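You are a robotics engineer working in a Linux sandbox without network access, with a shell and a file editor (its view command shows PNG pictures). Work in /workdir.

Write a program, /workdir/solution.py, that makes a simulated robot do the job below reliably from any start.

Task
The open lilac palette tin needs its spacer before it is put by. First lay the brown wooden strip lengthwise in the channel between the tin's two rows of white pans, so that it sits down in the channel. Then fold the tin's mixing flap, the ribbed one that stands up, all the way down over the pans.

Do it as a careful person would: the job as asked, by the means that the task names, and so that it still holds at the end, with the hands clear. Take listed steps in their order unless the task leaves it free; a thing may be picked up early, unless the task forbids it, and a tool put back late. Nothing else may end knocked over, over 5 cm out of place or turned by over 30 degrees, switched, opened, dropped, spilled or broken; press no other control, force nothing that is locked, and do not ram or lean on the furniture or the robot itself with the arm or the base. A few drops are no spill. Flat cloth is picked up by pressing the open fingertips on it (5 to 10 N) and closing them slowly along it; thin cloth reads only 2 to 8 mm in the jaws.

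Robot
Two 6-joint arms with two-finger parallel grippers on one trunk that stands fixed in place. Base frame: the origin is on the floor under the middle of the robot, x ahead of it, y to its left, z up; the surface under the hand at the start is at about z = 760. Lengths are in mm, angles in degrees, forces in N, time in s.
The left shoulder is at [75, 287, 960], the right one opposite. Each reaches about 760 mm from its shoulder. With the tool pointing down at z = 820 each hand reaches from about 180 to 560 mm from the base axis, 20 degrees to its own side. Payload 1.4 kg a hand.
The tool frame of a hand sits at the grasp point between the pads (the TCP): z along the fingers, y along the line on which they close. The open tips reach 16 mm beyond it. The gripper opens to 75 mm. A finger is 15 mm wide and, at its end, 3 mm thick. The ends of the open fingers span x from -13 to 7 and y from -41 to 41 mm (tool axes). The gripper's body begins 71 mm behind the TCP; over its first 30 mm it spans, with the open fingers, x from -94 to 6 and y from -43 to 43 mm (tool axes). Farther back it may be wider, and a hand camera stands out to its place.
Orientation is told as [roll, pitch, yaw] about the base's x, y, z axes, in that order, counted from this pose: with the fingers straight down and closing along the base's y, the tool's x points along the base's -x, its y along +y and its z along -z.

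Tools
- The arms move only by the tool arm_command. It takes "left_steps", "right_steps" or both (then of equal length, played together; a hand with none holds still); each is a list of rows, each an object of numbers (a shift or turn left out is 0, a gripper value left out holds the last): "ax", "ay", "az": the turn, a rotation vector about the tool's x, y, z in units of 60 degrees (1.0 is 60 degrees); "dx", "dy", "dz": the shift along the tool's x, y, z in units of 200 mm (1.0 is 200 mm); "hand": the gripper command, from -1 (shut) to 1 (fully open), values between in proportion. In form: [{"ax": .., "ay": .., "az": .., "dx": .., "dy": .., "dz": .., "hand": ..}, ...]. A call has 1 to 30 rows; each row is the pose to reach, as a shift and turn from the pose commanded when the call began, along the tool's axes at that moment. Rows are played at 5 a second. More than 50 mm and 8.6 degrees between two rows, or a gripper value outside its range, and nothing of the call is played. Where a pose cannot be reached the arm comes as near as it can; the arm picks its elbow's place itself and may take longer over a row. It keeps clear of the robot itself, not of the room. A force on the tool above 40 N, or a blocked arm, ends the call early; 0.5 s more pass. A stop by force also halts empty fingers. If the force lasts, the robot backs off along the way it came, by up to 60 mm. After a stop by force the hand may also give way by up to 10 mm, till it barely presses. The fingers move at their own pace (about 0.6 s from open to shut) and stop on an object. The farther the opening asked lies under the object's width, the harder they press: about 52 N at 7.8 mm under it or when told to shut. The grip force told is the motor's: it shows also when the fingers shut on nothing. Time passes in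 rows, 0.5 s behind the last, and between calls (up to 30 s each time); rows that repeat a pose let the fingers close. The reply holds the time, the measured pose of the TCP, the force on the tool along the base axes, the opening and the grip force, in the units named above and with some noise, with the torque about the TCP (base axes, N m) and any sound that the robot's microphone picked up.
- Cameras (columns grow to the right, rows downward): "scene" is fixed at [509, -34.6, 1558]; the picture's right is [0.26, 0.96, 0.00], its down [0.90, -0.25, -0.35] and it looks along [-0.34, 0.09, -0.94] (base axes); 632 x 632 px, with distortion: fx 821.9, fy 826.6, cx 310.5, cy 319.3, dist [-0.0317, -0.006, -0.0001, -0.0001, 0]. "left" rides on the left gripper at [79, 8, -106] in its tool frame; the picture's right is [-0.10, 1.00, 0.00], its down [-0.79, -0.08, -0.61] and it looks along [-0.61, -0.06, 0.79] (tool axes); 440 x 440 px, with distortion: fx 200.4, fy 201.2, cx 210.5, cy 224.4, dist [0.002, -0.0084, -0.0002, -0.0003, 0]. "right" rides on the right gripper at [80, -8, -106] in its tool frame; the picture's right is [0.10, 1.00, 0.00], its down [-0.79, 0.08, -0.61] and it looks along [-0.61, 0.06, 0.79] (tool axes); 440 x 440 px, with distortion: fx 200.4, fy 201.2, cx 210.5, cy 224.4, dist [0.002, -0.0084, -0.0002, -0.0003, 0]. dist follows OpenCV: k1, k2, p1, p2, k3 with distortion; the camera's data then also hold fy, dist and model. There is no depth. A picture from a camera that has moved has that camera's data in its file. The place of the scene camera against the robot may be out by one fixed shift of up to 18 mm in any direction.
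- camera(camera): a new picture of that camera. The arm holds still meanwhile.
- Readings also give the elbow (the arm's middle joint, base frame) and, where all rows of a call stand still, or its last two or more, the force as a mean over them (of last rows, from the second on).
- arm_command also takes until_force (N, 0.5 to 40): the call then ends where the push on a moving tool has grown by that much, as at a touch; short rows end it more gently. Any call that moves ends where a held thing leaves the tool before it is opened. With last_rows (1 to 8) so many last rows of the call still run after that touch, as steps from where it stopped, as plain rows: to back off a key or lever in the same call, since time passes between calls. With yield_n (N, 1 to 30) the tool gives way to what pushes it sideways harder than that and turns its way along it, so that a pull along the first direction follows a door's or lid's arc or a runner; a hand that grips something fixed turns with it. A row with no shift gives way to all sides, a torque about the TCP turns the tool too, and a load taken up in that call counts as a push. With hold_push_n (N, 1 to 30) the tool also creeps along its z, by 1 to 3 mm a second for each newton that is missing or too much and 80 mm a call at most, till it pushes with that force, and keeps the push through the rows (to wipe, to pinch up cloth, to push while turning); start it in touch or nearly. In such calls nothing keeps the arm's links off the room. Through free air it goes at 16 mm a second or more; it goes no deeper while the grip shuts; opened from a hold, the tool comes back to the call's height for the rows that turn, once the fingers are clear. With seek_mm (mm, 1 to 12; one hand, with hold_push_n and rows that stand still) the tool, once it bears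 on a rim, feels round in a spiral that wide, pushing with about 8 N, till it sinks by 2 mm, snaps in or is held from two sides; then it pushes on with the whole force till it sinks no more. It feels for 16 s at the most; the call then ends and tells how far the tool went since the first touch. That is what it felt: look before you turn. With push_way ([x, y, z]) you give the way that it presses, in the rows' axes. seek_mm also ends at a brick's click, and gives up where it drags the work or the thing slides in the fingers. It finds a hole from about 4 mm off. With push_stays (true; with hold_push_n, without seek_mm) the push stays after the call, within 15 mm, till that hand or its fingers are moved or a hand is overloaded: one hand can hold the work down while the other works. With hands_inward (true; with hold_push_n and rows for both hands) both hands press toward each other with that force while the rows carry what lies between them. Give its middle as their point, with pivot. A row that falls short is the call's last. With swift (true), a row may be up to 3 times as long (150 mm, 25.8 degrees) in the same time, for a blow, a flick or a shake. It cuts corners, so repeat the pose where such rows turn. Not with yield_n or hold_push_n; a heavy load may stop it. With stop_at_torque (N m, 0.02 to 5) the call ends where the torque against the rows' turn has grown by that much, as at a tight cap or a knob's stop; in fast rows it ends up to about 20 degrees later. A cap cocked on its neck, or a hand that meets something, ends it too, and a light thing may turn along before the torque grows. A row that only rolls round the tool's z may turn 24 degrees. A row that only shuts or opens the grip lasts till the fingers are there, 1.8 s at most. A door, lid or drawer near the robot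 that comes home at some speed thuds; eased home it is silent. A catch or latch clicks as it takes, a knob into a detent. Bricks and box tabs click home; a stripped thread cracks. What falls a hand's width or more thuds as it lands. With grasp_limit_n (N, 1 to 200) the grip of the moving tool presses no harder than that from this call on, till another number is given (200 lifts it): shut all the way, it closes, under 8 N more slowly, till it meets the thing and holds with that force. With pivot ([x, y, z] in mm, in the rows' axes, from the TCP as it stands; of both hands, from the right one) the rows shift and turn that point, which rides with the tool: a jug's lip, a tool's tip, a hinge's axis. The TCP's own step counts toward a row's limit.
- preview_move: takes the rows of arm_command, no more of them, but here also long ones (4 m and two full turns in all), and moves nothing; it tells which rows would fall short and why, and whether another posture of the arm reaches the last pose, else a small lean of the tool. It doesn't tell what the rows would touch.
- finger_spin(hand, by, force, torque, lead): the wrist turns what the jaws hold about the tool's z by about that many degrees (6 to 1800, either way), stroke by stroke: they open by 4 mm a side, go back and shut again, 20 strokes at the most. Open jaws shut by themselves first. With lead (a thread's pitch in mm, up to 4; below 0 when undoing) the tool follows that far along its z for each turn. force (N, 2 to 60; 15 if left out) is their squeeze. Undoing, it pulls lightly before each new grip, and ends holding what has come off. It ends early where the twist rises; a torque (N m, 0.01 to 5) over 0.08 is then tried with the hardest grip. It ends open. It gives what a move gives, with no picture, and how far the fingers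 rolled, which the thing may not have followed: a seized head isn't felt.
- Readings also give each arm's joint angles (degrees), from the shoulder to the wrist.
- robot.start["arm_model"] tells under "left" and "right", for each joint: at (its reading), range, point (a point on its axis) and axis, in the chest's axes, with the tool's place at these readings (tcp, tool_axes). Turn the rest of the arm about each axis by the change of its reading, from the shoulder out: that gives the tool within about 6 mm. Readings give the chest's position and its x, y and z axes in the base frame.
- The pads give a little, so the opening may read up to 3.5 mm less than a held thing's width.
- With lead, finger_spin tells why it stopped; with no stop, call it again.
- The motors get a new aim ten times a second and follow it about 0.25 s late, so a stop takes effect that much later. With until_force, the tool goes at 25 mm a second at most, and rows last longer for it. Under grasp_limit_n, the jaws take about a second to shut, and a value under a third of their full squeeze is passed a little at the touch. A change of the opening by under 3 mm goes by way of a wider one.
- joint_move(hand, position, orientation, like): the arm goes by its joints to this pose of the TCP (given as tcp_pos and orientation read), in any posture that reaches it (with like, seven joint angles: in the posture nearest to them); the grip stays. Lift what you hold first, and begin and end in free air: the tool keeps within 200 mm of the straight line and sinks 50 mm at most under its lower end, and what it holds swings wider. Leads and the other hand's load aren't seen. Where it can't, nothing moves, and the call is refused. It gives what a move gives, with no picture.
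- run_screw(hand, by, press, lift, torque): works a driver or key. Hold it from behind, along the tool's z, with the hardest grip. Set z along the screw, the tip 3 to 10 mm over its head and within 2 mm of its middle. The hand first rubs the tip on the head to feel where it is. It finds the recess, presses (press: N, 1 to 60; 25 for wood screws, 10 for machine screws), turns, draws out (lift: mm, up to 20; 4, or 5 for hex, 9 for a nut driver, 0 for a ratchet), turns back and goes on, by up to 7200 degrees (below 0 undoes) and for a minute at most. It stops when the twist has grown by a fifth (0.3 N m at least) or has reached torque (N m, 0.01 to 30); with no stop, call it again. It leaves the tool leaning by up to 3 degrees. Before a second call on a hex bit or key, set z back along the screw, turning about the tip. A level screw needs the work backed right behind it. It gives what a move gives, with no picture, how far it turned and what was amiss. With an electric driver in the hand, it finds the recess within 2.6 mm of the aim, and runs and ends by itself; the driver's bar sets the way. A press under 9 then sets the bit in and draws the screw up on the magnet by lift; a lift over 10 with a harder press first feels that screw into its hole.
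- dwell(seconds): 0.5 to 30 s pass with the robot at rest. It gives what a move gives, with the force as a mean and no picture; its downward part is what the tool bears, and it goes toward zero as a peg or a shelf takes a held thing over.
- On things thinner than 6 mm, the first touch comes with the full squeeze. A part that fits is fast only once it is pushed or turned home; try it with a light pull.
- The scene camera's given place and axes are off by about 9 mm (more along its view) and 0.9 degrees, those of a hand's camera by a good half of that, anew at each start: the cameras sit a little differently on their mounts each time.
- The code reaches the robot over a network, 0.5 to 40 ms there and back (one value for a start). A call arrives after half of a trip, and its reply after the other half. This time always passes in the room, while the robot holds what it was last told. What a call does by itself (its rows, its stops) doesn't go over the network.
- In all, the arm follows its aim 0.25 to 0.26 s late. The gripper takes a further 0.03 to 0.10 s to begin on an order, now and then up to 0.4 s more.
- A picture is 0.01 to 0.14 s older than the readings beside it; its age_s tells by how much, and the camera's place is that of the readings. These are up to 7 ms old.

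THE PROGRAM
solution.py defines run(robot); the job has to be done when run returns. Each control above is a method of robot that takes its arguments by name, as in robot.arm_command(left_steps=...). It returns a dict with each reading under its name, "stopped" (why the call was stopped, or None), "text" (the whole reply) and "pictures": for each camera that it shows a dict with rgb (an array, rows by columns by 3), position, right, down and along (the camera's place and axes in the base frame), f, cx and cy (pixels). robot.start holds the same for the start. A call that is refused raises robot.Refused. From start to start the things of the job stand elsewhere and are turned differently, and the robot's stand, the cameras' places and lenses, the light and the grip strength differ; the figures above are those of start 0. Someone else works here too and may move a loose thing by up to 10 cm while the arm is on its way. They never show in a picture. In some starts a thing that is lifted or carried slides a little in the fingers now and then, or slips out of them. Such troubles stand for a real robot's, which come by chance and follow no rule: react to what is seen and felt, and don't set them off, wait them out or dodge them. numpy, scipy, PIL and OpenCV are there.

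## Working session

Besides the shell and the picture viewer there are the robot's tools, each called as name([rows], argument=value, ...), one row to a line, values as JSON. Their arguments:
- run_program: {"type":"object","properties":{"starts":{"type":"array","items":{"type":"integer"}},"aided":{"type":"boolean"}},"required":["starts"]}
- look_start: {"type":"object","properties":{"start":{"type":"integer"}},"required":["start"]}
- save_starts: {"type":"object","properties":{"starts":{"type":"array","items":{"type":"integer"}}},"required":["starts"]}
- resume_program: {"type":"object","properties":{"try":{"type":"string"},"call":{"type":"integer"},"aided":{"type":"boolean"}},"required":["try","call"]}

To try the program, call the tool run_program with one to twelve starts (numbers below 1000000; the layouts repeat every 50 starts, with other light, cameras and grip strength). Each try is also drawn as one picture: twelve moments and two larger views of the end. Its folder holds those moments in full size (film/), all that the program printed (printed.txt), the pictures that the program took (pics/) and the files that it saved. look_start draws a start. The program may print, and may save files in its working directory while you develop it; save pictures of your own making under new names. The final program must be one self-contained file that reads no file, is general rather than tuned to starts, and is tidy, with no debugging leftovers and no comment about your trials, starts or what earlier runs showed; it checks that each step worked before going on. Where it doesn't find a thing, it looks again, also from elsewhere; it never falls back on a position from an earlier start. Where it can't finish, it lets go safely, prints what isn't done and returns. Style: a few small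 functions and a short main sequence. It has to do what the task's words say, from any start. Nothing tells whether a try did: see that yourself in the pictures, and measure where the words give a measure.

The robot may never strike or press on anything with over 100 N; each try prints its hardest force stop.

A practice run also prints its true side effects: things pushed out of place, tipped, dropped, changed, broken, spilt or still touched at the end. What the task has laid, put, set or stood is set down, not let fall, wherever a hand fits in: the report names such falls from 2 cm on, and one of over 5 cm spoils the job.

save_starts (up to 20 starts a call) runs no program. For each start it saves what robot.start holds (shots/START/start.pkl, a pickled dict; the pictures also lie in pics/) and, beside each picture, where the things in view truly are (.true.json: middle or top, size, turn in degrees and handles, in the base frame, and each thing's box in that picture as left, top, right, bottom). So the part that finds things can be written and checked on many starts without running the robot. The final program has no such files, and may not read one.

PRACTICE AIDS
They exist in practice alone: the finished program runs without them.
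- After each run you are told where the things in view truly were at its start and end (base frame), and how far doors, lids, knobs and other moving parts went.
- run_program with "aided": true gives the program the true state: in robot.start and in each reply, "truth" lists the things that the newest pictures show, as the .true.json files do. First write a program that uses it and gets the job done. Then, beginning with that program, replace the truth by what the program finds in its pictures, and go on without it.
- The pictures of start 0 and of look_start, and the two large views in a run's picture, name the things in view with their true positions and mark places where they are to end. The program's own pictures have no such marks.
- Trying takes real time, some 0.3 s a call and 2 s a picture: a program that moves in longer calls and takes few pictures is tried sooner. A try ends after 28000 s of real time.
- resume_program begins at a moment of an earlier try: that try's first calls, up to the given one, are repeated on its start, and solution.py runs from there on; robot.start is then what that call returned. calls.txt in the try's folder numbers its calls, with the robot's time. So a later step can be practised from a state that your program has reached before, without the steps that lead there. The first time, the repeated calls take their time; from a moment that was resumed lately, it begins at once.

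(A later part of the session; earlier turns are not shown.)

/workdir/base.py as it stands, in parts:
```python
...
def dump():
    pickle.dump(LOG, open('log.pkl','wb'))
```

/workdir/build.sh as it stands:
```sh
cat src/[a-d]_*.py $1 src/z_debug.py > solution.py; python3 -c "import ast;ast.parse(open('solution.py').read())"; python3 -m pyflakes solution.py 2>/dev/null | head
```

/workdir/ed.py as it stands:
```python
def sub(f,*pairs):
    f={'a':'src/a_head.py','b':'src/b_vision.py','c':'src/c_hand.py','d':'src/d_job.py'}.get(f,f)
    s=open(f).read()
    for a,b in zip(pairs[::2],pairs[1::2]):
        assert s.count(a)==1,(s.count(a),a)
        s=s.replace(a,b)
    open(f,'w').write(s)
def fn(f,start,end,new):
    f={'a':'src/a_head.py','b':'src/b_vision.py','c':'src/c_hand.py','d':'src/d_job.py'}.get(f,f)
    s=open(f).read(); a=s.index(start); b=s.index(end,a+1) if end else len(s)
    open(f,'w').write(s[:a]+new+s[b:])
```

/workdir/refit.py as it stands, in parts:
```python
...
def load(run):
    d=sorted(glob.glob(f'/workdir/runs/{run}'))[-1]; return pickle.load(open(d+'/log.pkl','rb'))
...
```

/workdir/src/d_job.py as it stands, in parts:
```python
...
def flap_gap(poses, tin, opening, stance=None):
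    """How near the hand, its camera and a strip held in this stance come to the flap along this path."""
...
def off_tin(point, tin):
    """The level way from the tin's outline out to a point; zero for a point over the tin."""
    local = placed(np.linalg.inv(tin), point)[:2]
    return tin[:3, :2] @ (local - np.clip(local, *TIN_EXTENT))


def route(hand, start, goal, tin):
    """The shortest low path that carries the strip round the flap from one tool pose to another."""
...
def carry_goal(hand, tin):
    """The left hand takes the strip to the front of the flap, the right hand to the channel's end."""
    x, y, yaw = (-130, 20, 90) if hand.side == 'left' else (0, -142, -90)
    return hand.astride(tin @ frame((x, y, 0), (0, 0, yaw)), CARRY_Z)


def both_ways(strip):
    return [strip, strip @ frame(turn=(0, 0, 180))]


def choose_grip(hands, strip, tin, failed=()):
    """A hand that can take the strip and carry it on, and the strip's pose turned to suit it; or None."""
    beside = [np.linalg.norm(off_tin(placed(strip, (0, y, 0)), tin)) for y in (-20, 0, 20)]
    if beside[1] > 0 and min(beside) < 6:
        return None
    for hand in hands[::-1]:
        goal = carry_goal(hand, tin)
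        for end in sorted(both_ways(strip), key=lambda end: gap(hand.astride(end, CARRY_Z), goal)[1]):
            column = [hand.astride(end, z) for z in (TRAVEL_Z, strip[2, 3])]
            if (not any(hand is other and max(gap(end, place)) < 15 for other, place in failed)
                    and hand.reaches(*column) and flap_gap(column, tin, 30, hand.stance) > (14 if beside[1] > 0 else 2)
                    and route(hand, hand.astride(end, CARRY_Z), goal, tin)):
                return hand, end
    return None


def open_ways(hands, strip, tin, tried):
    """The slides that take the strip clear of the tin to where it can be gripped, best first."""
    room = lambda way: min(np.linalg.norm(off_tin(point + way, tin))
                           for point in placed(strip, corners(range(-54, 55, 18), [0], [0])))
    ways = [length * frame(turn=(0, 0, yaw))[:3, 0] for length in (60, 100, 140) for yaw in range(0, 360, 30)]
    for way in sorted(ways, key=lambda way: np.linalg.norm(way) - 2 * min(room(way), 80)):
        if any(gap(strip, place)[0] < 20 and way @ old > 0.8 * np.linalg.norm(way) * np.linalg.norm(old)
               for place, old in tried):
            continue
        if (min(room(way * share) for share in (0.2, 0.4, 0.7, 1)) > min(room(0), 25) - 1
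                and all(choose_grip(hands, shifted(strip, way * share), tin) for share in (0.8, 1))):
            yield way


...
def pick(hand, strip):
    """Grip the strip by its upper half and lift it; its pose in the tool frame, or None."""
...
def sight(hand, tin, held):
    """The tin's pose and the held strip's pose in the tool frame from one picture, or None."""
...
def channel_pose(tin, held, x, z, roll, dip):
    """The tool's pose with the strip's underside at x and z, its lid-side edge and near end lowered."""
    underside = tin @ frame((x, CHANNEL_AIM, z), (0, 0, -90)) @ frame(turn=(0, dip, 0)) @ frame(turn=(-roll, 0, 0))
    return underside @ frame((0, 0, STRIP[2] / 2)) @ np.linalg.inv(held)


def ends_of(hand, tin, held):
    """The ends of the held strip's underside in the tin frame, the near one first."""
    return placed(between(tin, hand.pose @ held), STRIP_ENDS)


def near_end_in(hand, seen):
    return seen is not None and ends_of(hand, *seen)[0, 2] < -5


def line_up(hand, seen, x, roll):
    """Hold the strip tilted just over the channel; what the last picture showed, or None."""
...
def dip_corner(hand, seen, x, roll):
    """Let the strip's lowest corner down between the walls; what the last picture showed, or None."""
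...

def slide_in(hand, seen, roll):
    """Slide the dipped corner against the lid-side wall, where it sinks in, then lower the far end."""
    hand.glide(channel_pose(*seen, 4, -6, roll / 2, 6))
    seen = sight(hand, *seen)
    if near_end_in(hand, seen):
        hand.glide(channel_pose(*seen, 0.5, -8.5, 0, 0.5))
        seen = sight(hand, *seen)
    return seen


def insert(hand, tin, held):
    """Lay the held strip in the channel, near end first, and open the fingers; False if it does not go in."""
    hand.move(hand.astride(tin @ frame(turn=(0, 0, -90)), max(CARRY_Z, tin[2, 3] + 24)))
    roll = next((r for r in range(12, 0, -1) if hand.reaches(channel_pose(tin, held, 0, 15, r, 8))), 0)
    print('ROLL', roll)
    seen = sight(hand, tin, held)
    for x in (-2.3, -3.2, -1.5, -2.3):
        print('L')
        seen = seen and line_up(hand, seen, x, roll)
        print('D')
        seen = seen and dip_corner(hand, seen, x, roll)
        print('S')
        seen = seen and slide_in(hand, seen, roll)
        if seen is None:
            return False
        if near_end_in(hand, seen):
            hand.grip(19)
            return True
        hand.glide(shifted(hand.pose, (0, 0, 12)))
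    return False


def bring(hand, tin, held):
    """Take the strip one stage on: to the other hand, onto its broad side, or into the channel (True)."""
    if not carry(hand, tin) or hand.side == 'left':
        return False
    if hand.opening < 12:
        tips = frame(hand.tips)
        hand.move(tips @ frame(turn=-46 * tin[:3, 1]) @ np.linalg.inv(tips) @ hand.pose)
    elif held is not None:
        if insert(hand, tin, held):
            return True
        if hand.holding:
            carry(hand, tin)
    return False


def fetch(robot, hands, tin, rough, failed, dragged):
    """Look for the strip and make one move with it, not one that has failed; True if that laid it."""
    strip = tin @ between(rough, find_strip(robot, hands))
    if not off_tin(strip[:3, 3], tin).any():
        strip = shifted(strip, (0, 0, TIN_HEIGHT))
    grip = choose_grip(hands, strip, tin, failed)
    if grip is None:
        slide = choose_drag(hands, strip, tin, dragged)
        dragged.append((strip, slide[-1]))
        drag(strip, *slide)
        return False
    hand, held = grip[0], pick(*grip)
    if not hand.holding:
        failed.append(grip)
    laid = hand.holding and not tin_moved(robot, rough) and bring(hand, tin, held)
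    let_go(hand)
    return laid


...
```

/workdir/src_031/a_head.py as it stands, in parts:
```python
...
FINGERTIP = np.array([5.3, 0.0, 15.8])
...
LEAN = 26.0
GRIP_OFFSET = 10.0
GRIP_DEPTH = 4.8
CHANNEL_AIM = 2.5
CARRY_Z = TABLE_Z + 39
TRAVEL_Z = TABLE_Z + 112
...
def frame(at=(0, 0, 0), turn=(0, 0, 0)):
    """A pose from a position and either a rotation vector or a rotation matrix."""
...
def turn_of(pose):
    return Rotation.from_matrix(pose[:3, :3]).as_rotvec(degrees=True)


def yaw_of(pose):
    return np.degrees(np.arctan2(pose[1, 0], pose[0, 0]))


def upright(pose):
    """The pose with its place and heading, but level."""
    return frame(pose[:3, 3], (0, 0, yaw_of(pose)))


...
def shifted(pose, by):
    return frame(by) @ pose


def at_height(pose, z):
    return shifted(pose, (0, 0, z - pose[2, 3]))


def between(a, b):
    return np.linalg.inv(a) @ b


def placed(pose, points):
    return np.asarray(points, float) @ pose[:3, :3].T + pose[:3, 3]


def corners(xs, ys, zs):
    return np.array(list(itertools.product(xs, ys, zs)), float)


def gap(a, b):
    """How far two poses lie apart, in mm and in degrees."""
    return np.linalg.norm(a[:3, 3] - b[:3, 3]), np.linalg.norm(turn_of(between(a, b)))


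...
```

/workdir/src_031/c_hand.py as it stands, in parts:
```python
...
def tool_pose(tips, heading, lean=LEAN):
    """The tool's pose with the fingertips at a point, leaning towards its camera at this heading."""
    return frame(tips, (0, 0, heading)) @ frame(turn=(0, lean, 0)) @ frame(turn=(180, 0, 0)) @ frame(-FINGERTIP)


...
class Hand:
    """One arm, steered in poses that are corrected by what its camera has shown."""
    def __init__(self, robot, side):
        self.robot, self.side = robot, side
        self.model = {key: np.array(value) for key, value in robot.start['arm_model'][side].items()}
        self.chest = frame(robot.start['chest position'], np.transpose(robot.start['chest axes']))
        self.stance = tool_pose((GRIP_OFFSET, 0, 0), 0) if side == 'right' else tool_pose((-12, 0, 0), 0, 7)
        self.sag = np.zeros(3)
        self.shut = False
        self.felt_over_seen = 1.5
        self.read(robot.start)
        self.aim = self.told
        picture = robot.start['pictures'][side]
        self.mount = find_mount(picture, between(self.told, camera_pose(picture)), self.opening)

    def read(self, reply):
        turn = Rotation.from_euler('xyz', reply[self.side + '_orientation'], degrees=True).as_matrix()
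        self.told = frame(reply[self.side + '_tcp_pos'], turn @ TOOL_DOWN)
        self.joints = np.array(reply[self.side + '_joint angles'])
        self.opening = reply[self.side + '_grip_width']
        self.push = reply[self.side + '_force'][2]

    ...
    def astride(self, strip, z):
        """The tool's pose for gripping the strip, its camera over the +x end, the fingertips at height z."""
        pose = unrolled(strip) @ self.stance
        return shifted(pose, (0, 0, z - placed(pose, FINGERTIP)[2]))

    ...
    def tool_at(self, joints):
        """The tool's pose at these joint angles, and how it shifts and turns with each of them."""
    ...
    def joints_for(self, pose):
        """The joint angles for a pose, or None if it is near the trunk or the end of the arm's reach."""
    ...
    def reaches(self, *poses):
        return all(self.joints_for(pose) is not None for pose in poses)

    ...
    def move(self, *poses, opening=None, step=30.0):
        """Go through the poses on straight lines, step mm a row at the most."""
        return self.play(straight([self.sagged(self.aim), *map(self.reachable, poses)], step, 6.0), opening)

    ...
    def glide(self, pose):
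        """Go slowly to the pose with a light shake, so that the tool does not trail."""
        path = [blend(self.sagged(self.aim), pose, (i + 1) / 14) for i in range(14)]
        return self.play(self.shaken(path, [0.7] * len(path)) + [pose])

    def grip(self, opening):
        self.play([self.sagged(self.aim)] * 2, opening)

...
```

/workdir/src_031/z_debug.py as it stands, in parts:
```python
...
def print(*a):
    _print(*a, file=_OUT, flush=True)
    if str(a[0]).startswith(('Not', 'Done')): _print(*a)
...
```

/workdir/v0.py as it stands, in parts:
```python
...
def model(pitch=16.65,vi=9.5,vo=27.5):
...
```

View /workdir/tmp/a.png

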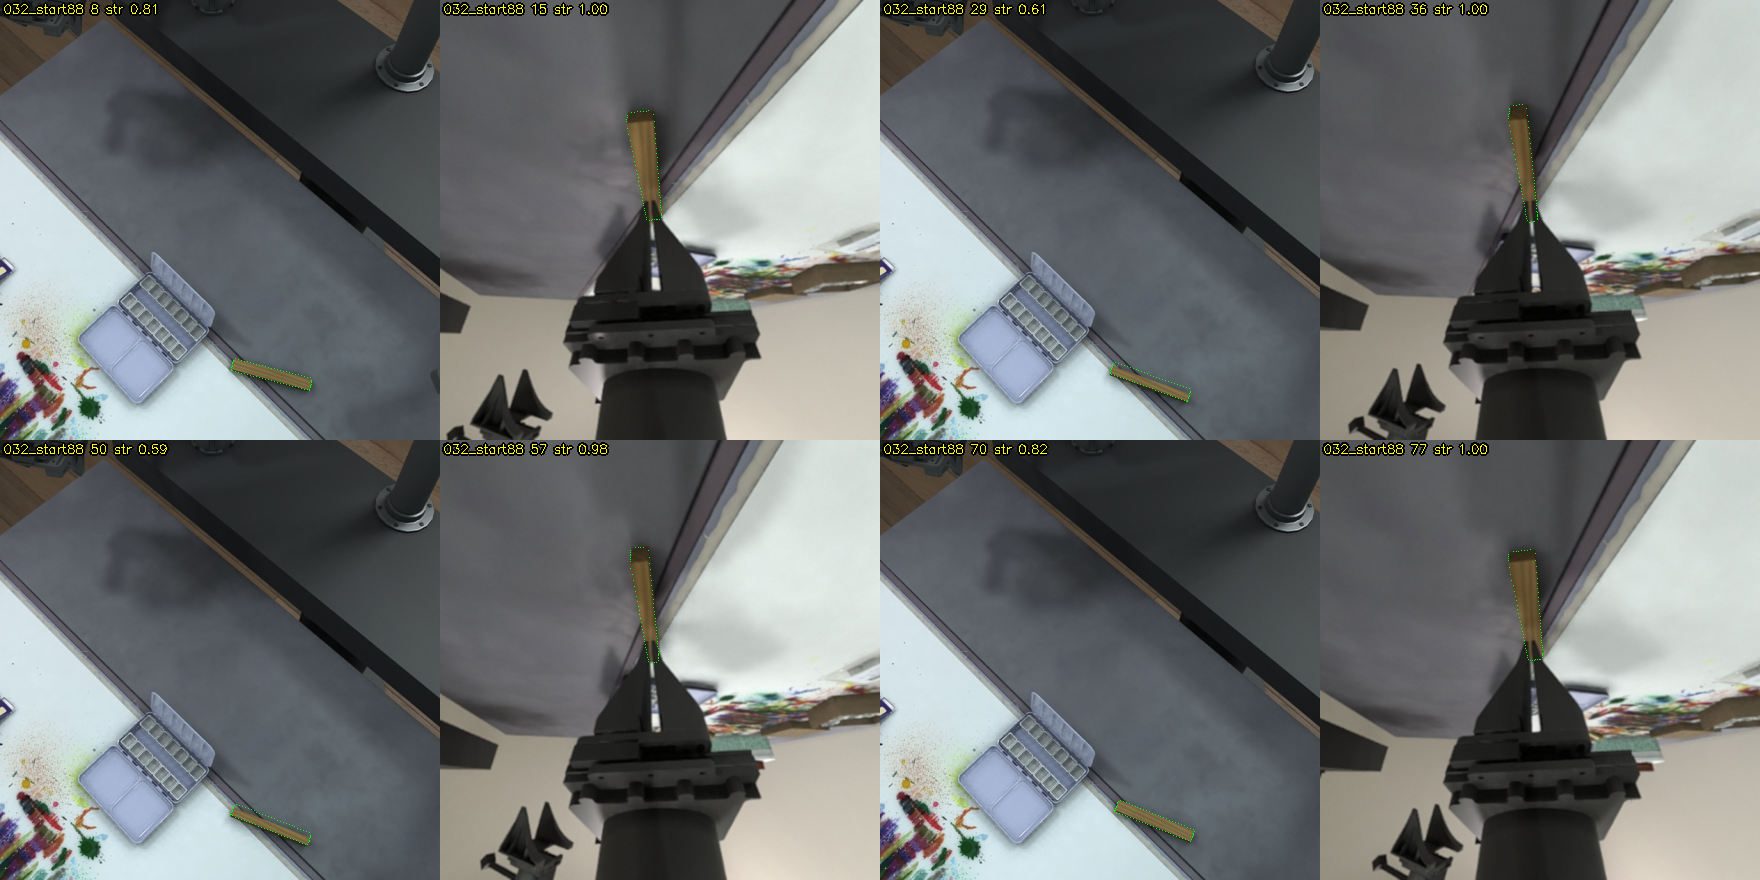

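```bash
cd /workdir && cat > tmp/q.py <<'EOF'
import pickle,sys,numpy as np
src=''.join(open('src/'+f).read() for f in ('a_head.py','b_vision.py','c_hand.py','d_job.py'))
exec(src)
L,F=pickle.load(open('runs/032_start88/log.pkl','rb'))
class R: start=L[0][2]
hands=Hand(R,'left'),Hand(R,'right')
np.set_printoptions(precision=1,suppress=True,linewidth=200)
tins=[f for f in F if f['name']=='tin_marks']
rough=at_height(upright(tins[0]['pose']),775); tin=upright(tins[1]['pose'])
print(rough[:3,3],yaw_of(rough),tin[:3,3],yaw_of(tin))
s=[f for f in F if f['name']=='strip_marks'][0]['pose']
strip=tin@between(rough,at_height(upright(s),765)); print(strip[:3,3],yaw_of(strip))
print(hands[0].model['range'].T)
for hand in hands:
    goal=carry_goal(hand,tin)
    for end in both_ways(strip):
        col=[hand.astride(end,z) for z in (TRAVEL_Z,strip[2,3])]
        print(hand.side,round(yaw_of(end)),[hand.joints_for(c) for c in col],flap_gap(col,tin,30,hand.stance),bool(route(hand,hand.astride(end,CARRY_Z),goal,tin)), hand.joints_for(goal))
        for z in (TRAVEL_Z,CARRY_Z,765):
            pose=hand.astride(end,z); joints=np.array([0, 30, 0, 80, 60, 90, 0.0])
            for _ in range(25):
                now, slopes = hand.tool_at(joints)
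                miss = np.r_[pose[:3, 3] - now[:3, 3], turn_of(pose @ np.linalg.inv(now))]
                change = np.linalg.lstsq(slopes, miss, rcond=1e-3)[0]
                joints = joints + change * min(1, 25 / np.abs(change).max()); joints[6] = (joints[6] + 180) % 360 - 180
            print('    ',z,joints,np.abs(miss).max().round(1))
EOF
python3 tmp/q.py
```

```text
[454.   -9.4 775. ] 0.9904876698784636 [454.7   0.4 770.8] -0.855660628043329
[409.4 163.4 760.8] 119.49242420015086
[[-148.  -88.    0.    2.  -88.    2. -118.]
 [ 173.  118.    0.  175.   88.  178.  118.]]
left 119 [array([ 24.8,  30.2,  -0. ,  86.4,  57.7,  85.9, -35.5]), array([ 24.8,  39.9,   0. ,  97.9,  36.5,  85.9, -35.5])] 6.870099546822193 True [ 50.1  37.   -0.   92.9  44.7  85.4 -40.6]
     872.0 [ 24.8  30.2  -0.   86.4  57.7  85.9 -35.5] 0.0
     799.0 [ 24.8  35.7  -0.   95.1  43.4  85.9 -35.5] 0.0
     765 [ 24.8  39.5   0.   97.6  37.3  85.9 -35.5] 0.0
left -61 [None, None] 20.974049109145167 False [ 50.1  37.   -0.   92.9  44.7  85.4 -40.6]
     872.0 [ 17.3  20.4  -0.  100.7  64.   94.8 137. ] 0.0
     799.0 [ 17.3  27.    0.  109.3  48.8  94.8 137. ] 0.0
     765 [ 17.3  31.4  -0.  111.7  42.   94.8 137. ] 0.0
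right 119 [None, None] 50.13558024803006 False [ 16.1  35.7   0.   95.7  40.6  65.2 -71.3]
     872.0 [ 56.7  68.7  -0.   24.6  98.8 113.2 118.7] 87.1
     799.0 [ 56.9  72.    0.   31.6  88.8 113.1 119.3] 73.6
     765 [ 56.9  73.8   0.   34.4  84.2 113.  119.5] 69.8
right -61 [None, None] 15.19063313413872 False [ 16.1  35.7   0.   95.7  40.6  65.2 -71.3]
     872.0 [ 48.7  80.9   0.   -3.8  93.9  65.5 -68.8] 31.1
     799.0 [ 48.7  83.5   0.    5.8  81.5  65.5 -68.8] 22.4
     765 [ 48.7  85.2  -0.    9.7  76.   65.5 -68.8] 21.0
```

```bash
cd /workdir && ls shots | head -3; ls shots/0 shots/0/pics; cat > tmp/q.py <<'EOF'
import pickle,sys,json,glob,numpy as np
from multiprocessing import Pool
src=''.join(open('src/'+f).read() for f in ('a_head.py','b_vision.py','c_hand.py','d_job.py'))
exec(src)
L,F=pickle.load(open('runs/032_start88/log.pkl','rb'))
class R: start=L[0][2]
hands=Hand(R,'left'),Hand(R,'right')
def things(n):
    f=glob.glob(f'shots/{n}/**/*scene*.true.json',recursive=True)[0]; t=json.load(open(f))
    t=t if isinstance(t,list) else t['things']
    g=lambda k:[x for x in t if x['name']==k][0]
    return g('wooden strip'),g('pan rack channel')
print(things(0))
EOF
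python3 tmp/q.py; nproc
```

```text
0
1
10
shots/0:
pics
start.pkl

shots/0/pics:
000_left.json
000_left.png
000_left.true.json
000_right.json
000_right.png
000_right.true.json
000_scene.json
000_scene.png
000_scene.true.json
({'name': 'wooden strip', 'centre': [343.0, 111.0, 766.0], 'size': [108.0, 15.0, 10.0], 'yaw': -154.0, 'tilt': 0, 'foot_top_z': [760.0, 771.0], 'box': [366, 369, 452, 461]}, {'name': 'pan rack channel', 'top': [409.0, -55.0, 765.0], 'size': [116.0, 16.0], 'yaw': -90.0})
2
```

```bash
cd /workdir && cat >> tmp/q.py <<'EOF'
rng=np.random.default_rng(0)
cases=[]
for n in range(40):
    s,c=things(n); tin=frame((*c['top'][:2],775)); 
    for k in range(7):
        a=rng.uniform(0,6.283); d=0 if k==0 else rng.uniform(45,100)
        st=frame((s['centre'][0]+d*np.cos(a),s['centre'][1]+d*np.sin(a),765),(0,0,s['yaw']+(k>0)*rng.uniform(-15,15)))
        if min(np.linalg.norm(off_tin(p,tin)) for p in placed(st,corners(range(-54,55,9),[-7,7],[0])))>5: cases.append((n,k,st,tin))
ST=[(-12,7),(-12,22),(20,7),(20,22),(-12,-8),(35,15)]
def job(c):
    n,k,st,tin=c; out=[]
    for o,l in ST:
        hands[0].stance=tool_pose((o,0,0),0,l)
        g=choose_grip(hands,st,tin); out.append(g and g[0].side[0])
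        if out[0]: break
    return n,k,(st[:2,3]-tin[:2,3]).round(),round(yaw_of(st))%180,tin[:2,3],out
with Pool(2) as p: res=p.map(job,cases)
print(len(res),sum(r[-1][0] is None for r in res))
for r in res:
    if r[-1][0] is None: print(*r)
EOF
time python3 tmp/q.py | tail -n +2
```

```text
272 39
0 5 [-73. 112.] 37 [409. -55.] [None, None, None, 'l', 'l', 'l']
1 6 [-27.  93.] 49 [ 409. -105.] [None, None, None, None, None, None]
4 2 [-110.   79.] 142 [409. -55.] [None, None, None, None, None, None]
7 3 [-154.  212.] 160 [409. -55.] [None, None, None, None, 'l', None]
8 3 [ -4. 125.] 123 [ 459. -105.] [None, 'l', 'l', 'l', None, 'l']
8 5 [  7. 114.] 133 [ 459. -105.] [None, 'l', None, 'l', None, 'l']
8 6 [ 35. 150.] 135 [ 459. -105.] [None, 'l', None, 'l', None, 'l']
11 6 [-35. 114.] 58 [509. -55.] [None, None, None, None, None, None]
12 1 [-75. 100.] 47 [509.  -5.] [None, None, None, None, 'l', None]
14 2 [-113.  115.] 158 [409.  -5.] [None, 'l', None, None, None, None]
14 5 [-164.  209.] 139 [409.  -5.] [None, None, None, None, 'l', None]
15 4 [-201.  213.] 26 [ 509. -105.] [None, 'l', 'l', None, None, None]
19 1 [-30. 154.] 112 [ 459. -105.] [None, 'l', 'l', 'l', None, 'l']
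19 4 [-77.  89.] 113 [ 459. -105.] [None, None, None, None, None, None]
19 5 [-57. 123.] 108 [ 459. -105.] [None, None, None, None, None, None]
20 4 [-100.   59.] 20 [409. -55.] [None, None, None, None, None, None]
21 1 [-82. 104.] 150 [ 459. -105.] [None, None, None, None, None, None]
21 5 [-99.  85.] 147 [ 459. -105.] [None, None, None, None, None, None]
22 1 [-38. 143.] 125 [459. -55.] [None, 'l', None, 'l', None, 'l']
22 2 [-80.  97.] 123 [459. -55.] [None, None, None, None, None, None]
22 4 [-73.  89.] 120 [459. -55.] [None, None, None, None, None, None]
23 2 [-81. 157.] 90 [409. -55.] [None, 'l', 'l', 'l', 'l', 'l']
25 3 [ 28. 132.] 60 [409. -55.] [None, 'l', 'l', 'l', 'l', 'l']
26 2 [-101.  110.] 89 [ 409. -105.] [None, 'l', 'l', 'l', None, 'l']
26 3 [-122.  119.] 109 [ 409. -105.] [None, 'l', 'l', 'l', None, 'l']
26 4 [-92. 100.] 87 [ 409. -105.] [None, None, None, 'l', None, 'l']
29 2 [-59. 104.] 164 [459. -55.] [None, None, None, None, None, None]
29 5 [-79. 106.] 1 [459. -55.] [None, None, None, None, None, None]
30 1 [-130.   85.] 7 [409.  -5.] [None, None, None, None, 'l', None]
30 2 [-138.  132.] 6 [409.  -5.] [None, None, None, None, 'l', None]
30 5 [-141.  112.] 7 [409.  -5.] [None, None, None, None, 'l', None]
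32 0 [-50. 169.] 74 [409. -55.] [None, 'l', 'l', 'l', 'l', 'l']
33 1 [-50. 122.] 111 [459.  -5.] [None, None, None, None, None, None]
34 3 [-44. 132.] 82 [459. -55.] [None, None, None, 'l', 'l', 'l']
36 2 [-90. 102.] 89 [ 409. -105.] [None, None, None, 'l', None, 'l']
38 0 [-49. 161.] 120 [459.  -5.] [None, 'l', 'l', 'l', None, 'l']
38 2 [-29. 115.] 132 [459.  -5.] [None, None, None, None, None, None]
38 4 [-102.  125.] 127 [459.  -5.] [None, 'l', 'l', 'l', None, 'l']
38 5 [-96. 130.] 123 [459.  -5.] [None, 'l', 'l', 'l', None, 'l']
real	3m0.212s
user	5m19.557s
sys	0m0.577s
```

```bash
cd /workdir && python3 - <<'EOF'
s=open('tmp/q.py').read()
s=s[:s.index('ST=[')]+'''
bad={(0,5),(1,6),(4,2),(7,3),(8,3),(8,5),(8,6),(11,6),(12,1),(14,2),(14,5),(15,4),(19,1),(19,4),(19,5),(20,4),(21,1),(21,5),(22,1),(22,2),(22,4),(23,2),(25,3),(26,2),(26,3),(26,4),(29,2),(29,5),(30,1),(30,2),(30,5),(32,0),(33,1),(34,3),(36,2),(38,0),(38,2),(38,4),(38,5)}
cases=[c for c in cases if c[:2] in bad]
ST=[(0,o,l) for o in (-40,-12,20,42) for l in (-10,7,22,36)]+[(1,o,l) for o in (-40,10,42) for l in (-10,7,22,36)]
def job(c):
    n,k,st,tin=c; out=[]
    for h,o,l in ST:
        hands[h].stance=tool_pose((o,0,0),0,l)
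        out.append(bool(choose_grip(hands[h:h+1],st,tin)))
    return out
with Pool(2) as p: res=np.array(p.map(job,cases))
pickle.dump((cases,ST,res),open('tmp/cover.pkl','wb'))
print([(s,int(r)) for s,r in zip(ST,res.sum(0))])
left=np.ones(len(res),bool)
while (res[left].sum(0)).max()>0:
    j=res[left].sum(0).argmax(); print(ST[j],res[left,j].sum()); left&=~res[:,j]
for c,l in zip(cases,left):
    if l: print(c[:2],(c[2][:2,3]-c[3][:2,3]).round(),round(yaw_of(c[2]))%180,c[3][:2,3])
'''
open('tmp/q2.py','w').write(s)
EOF
time OMP_NUM_THREADS=1 python3 tmp/q2.py | tail -n +2
```

```text
[((0, -40, -10), 9), ((0, -40, 7), 8), ((0, -40, 22), 7), ((0, -40, 36), 15), ((0, -12, -10), 11), ((0, -12, 7), 0), ((0, -12, 22), 15), ((0, -12, 36), 16), ((0, 20, -10), 4), ((0, 20, 7), 11), ((0, 20, 22), 17), ((0, 20, 36), 18), ((0, 42, -10), 7), ((0, 42, 7), 14), ((0, 42, 22), 20), ((0, 42, 36), 18), ((1, -40, -10), 0), ((1, -40, 7), 7), ((1, -40, 22), 4), ((1, -40, 36), 3), ((1, 10, -10), 0), ((1, 10, 7), 4), ((1, 10, 22), 1), ((1, 10, 36), 2), ((1, 42, -10), 0), ((1, 42, 7), 0), ((1, 42, 22), 0), ((1, 42, 36), 0)]
(0, 42, 22) 20
(0, -12, -10) 6
(0, -40, 36) 2
(0, -12, 36) 1
(1, 6) [-27.  93.] 49 [ 409. -105.]
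(11, 6) [-35. 114.] 58 [509. -55.]
(19, 4) [-77.  89.] 113 [ 459. -105.]
(19, 5) [-57. 123.] 108 [ 459. -105.]
(20, 4) [-100.   59.] 20 [409. -55.]
(21, 1) [-82. 104.] 150 [ 459. -105.]
(21, 5) [-99.  85.] 147 [ 459. -105.]
(22, 2) [-80.  97.] 123 [459. -55.]
(22, 4) [-73.  89.] 120 [459. -55.]
(33, 1) [-50. 122.] 111 [459.  -5.]
real	2m22.686s
user	4m28.688s
sys	0m0.577s
```

```bash
cd /workdir && cat > tmp/q3.py <<'EOF'
import glob,re
for d in sorted(glob.glob('runs/0*')):
    try: L=open(d+'/trace.txt').read().split('\n')
    except: continue
    if d[5:8] in ('029',): continue
    for i,l in enumerate(L):
        if l.startswith('DRAG'):
            sc=[j for j in range(1,len(L)) if 'fit strip' in L[j] and 'picture scene' in L[j-1]]
            a=[j for j in sc if j<i]; b=[j for j in sc if j>i]
            if a and b:
                f=lambda s:list(map(float,re.findall(r'-?\d+\.\d*',s)))
                p,q=f(L[a[-1]]),f(L[b[0]])
                print(d[5:],re.sub(r'(\.\d)\d+',r'\1',l[5:]),'yaw %.0f moved %.0f %.0f'%(p[5]%180,q[0]-p[0],q[1]-p[1]))
EOF
python3 tmp/q3.py
```

```text
019_start3 left -30 [-60.   -1.5   0. ] 16.4 yaw 91 moved 12 1
019_start3 right 30 [-60.   -1.3   0. ] 5.1 yaw 90 moved -50 7
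019_start3 left -15 [-60.   -0.4   0. ] 18.5 yaw 84 moved -51 11
020_start3 left -30 [-87.8  -1.7   0. ] 11.7 yaw 91 moved -65 -1
024_start17 left 180 0 [60.  0.  0.] 20.0 yaw 20 moved 5 -57
024_start30 left 90 0 [60.  0.  0.] 20.0 yaw 2 moved -26 50
024_start30 left 90 0 [ 86.6 -50.    0. ] 20.0 yaw 2 moved 44 -28
024_start30 left 180 0 [60.  0.  0.] 20.0 yaw 2 moved -0 -1
024_start30 left 180 0 [60.  0.  0.] 20.0 yaw 3 moved 0 -1
024_start30 left 180 0 [60.  0.  0.] 20.0 yaw 3 moved -0 -1
024_start30 left 180 0 [60.  0.  0.] 20.0 yaw 3 moved 0 -2
024_start30 left 180 0 [60.  0.  0.] 20.0 yaw 2 moved -0 -0
024_start30 left 180 0 [60.  0.  0.] 20.0 yaw 2 moved -0 -1
024_start30 left 180 0 [60.  0.  0.] 20.0 yaw 2 moved 1 -1
024_start30 left 180 0 [60.  0.  0.] 20.0 yaw 2 moved -0 -1
024_start30 left 180 0 [60.  0.  0.] 20.0 yaw 2 moved -1 -1
024_start30 left 180 0 [60.  0.  0.] 20.0 yaw 1 moved 1 -1
024_start30 left 180 0 [60.  0.  0.] 20.0 yaw 1 moved -1 -1
024_start35 left 90 0 [60.  0.  0.] 20.0 yaw 16 moved -52 35
024_start35 left 90 0 [140.   0.   0.] 20.0 yaw 10 moved 100 -11
025_start22 left 0 0 [-30.  52.   0.] 20.0 yaw 89 moved -26 40
025_start30 left 90 0 [60.  0.  0.] 20.0 yaw 2 moved 68 -12
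027_start38 left 0 0 [52. 30.  0.] 20.0 yaw 121 moved 17 5
032_start83 left 0 -15 [-52.  30.   0.] 18.5 yaw 90 moved -46 21
032_start88 left 0 0 [52. 30.  0.] 20.0 yaw 121 moved 8 5
032_start88 left 0 0 [ 0. 60.  0.] 20.0 yaw 116 moved 2 3
032_start88 left 0 0 [-52.  30.   0.] 20.0 yaw 114 moved -8 0
032_start88 left 0 0 [-121.2  -70.     0. ] 20.0 yaw 114 moved -17 -9
032_start88 left 0 0 [ 0. 60.  0.] 20.0 yaw 114 moved 4 10
```

```bash
cd /workdir && cat > tmp/e.py <<'EOF'
import sys; sys.path.insert(0,'.')
from ed import *
sub('a',"GRIP_DEPTH = 4.8\n","GRIP_DEPTH = 4.8\nGRIPS = (('right', GRIP_OFFSET, LEAN), ('left', -12, 7), ('left', 40, 22), ('left', -12, -10))\n")
sub('c',"        self.stance = tool_pose((GRIP_OFFSET, 0, 0), 0) if side == 'right' else tool_pose((-12, 0, 0), 0, 7)\n",
        "        self.stance = tool_pose((GRIP_OFFSET, 0, 0), 0)\n")
fn('d','def choose_grip','def open_ways','''def choose_grip(hands, strip, tin, failed=(), grips=GRIPS):
    """A hand, its stance set, that can take the strip and carry it on, and the strip's pose to suit; or None."""
    beside = [np.linalg.norm(off_tin(placed(strip, (0, y, 0)), tin)) for y in (-20, 0, 20)]
    if beside[1] > 0 and min(beside) < 6:
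        return None
    for side, offset, lean in grips:
        hand = hands[side == 'right']
        hand.stance = tool_pose((offset, 0, 0), 0, lean)
        goal = carry_goal(hand, tin)
        for end in sorted(both_ways(strip), key=lambda end: gap(hand.astride(end, CARRY_Z), goal)[1]):
            column = [hand.astride(end, z) for z in (TRAVEL_Z, strip[2, 3])]
            if (not any(hand is other and max(gap(end, place)) < 15 for other, place in failed)
                    and hand.reaches(*column)
                    and flap_gap(column, tin, 30, hand.stance) > (14 if beside[1] > 0 else 2)
                    and route(hand, hand.astride(end, CARRY_Z), goal, tin)):
                return hand, end
    return None


''')
sub('d',"and all(choose_grip(hands, shifted(strip, way * share), tin) for share in (0.8, 1))):",
        "and all(choose_grip(hands, shifted(strip, way * share), tin, (), GRIPS[:2]) for share in (0.8, 1))):",
    '''def near_end_in(hand, seen):
    return seen is not None and ends_of(hand, *seen)[0, 2] < -5
''','''def near_end_in(hand, seen, depth):
    return seen is not None and ends_of(hand, *seen)[0, 2] < -depth
''',
'''    if near_end_in(hand, seen):
        hand.glide(channel''','''    if not near_end_in(hand, seen, 5):
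        return seen, False
    hand.glide(channel''')
fn('d','def slide_in','def bring','''def slide_in(hand, seen, roll):
    """Slide the dipped corner against the lid-side wall, where the near end sinks in."""
    hand.glide(channel_pose(*seen, 4, -6, roll / 2, 6))
    return sight(hand, *seen)


def insert(hand, tin, held):
    """Lay the held strip in the channel, near end first, and open the fingers; False if it does not go in."""
    hand.move(hand.astride(tin @ frame(turn=(0, 0, -90)), max(CARRY_Z, tin[2, 3] + 24)))
    roll = next((r for r in range(12, 0, -1) if hand.reaches(channel_pose(tin, held, 0, 15, r, 8))), 0)
    print('ROLL', roll)
    seen = sight(hand, tin, held)
    for x in (-2.3, -3.2, -1.5, -2.3):
        print('L')
        seen = seen and line_up(hand, seen, x, roll)
        print('D')
        seen = seen and dip_corner(hand, seen, x, roll)
        print('S')
        seen = seen and slide_in(hand, seen, roll)
        if near_end_in(hand, seen, 5):
            hand.glide(channel_pose(*seen, 0.5, -8.5, 0, 0.5))
            seen = sight(hand, *seen)
            if near_end_in(hand, seen, 4.5):
                hand.grip(19)
                return True
        if seen is None:
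            break
        hand.glide(shifted(hand.pose, (0, 0, 12)))
    return False


''')
sub('d',"    hand, held = grip[0], pick(*grip)\n","    print('GRIP', grip[0].side, placed(grip[0].stance, FINGERTIP)[0].round(), np.degrees(np.arcsin(-grip[0].stance[0, 2])).round())\n    hand, held = grip[0], pick(*grip)\n")
EOF
python3 tmp/e.py && cat > x/alt.py <<'EOF'


_cg = choose_grip
_N = [0]
def choose_grip(hands, strip, tin, failed=(), grips=GRIPS):
    if len(grips) == 4 and _N[0] == 0:
        _N[0] = 1
        g = _cg(hands, strip, tin, failed, GRIPS[2:] if round(hands[1].robot.start['right_tcp_pos'][0]) % 2 else GRIPS[:1:-1])
        if g: return g
    return _cg(hands, strip, tin, failed, grips)
EOF
sh build.sh x/alt.py; python3 - <<'EOF'
import pickle
print([(n,round(pickle.load(open(f'/workdir/shots/{n}/start.pkl','rb'))['right_tcp_pos'][0])%2) for n in (5,7,9,14,23,30,32,35,38)])
EOF
```

```text
[(5, 1), (7, 1), (9, 0), (14, 1), (23, 0), (30, 1), (32, 1), (35, 0), (38, 1)]
```

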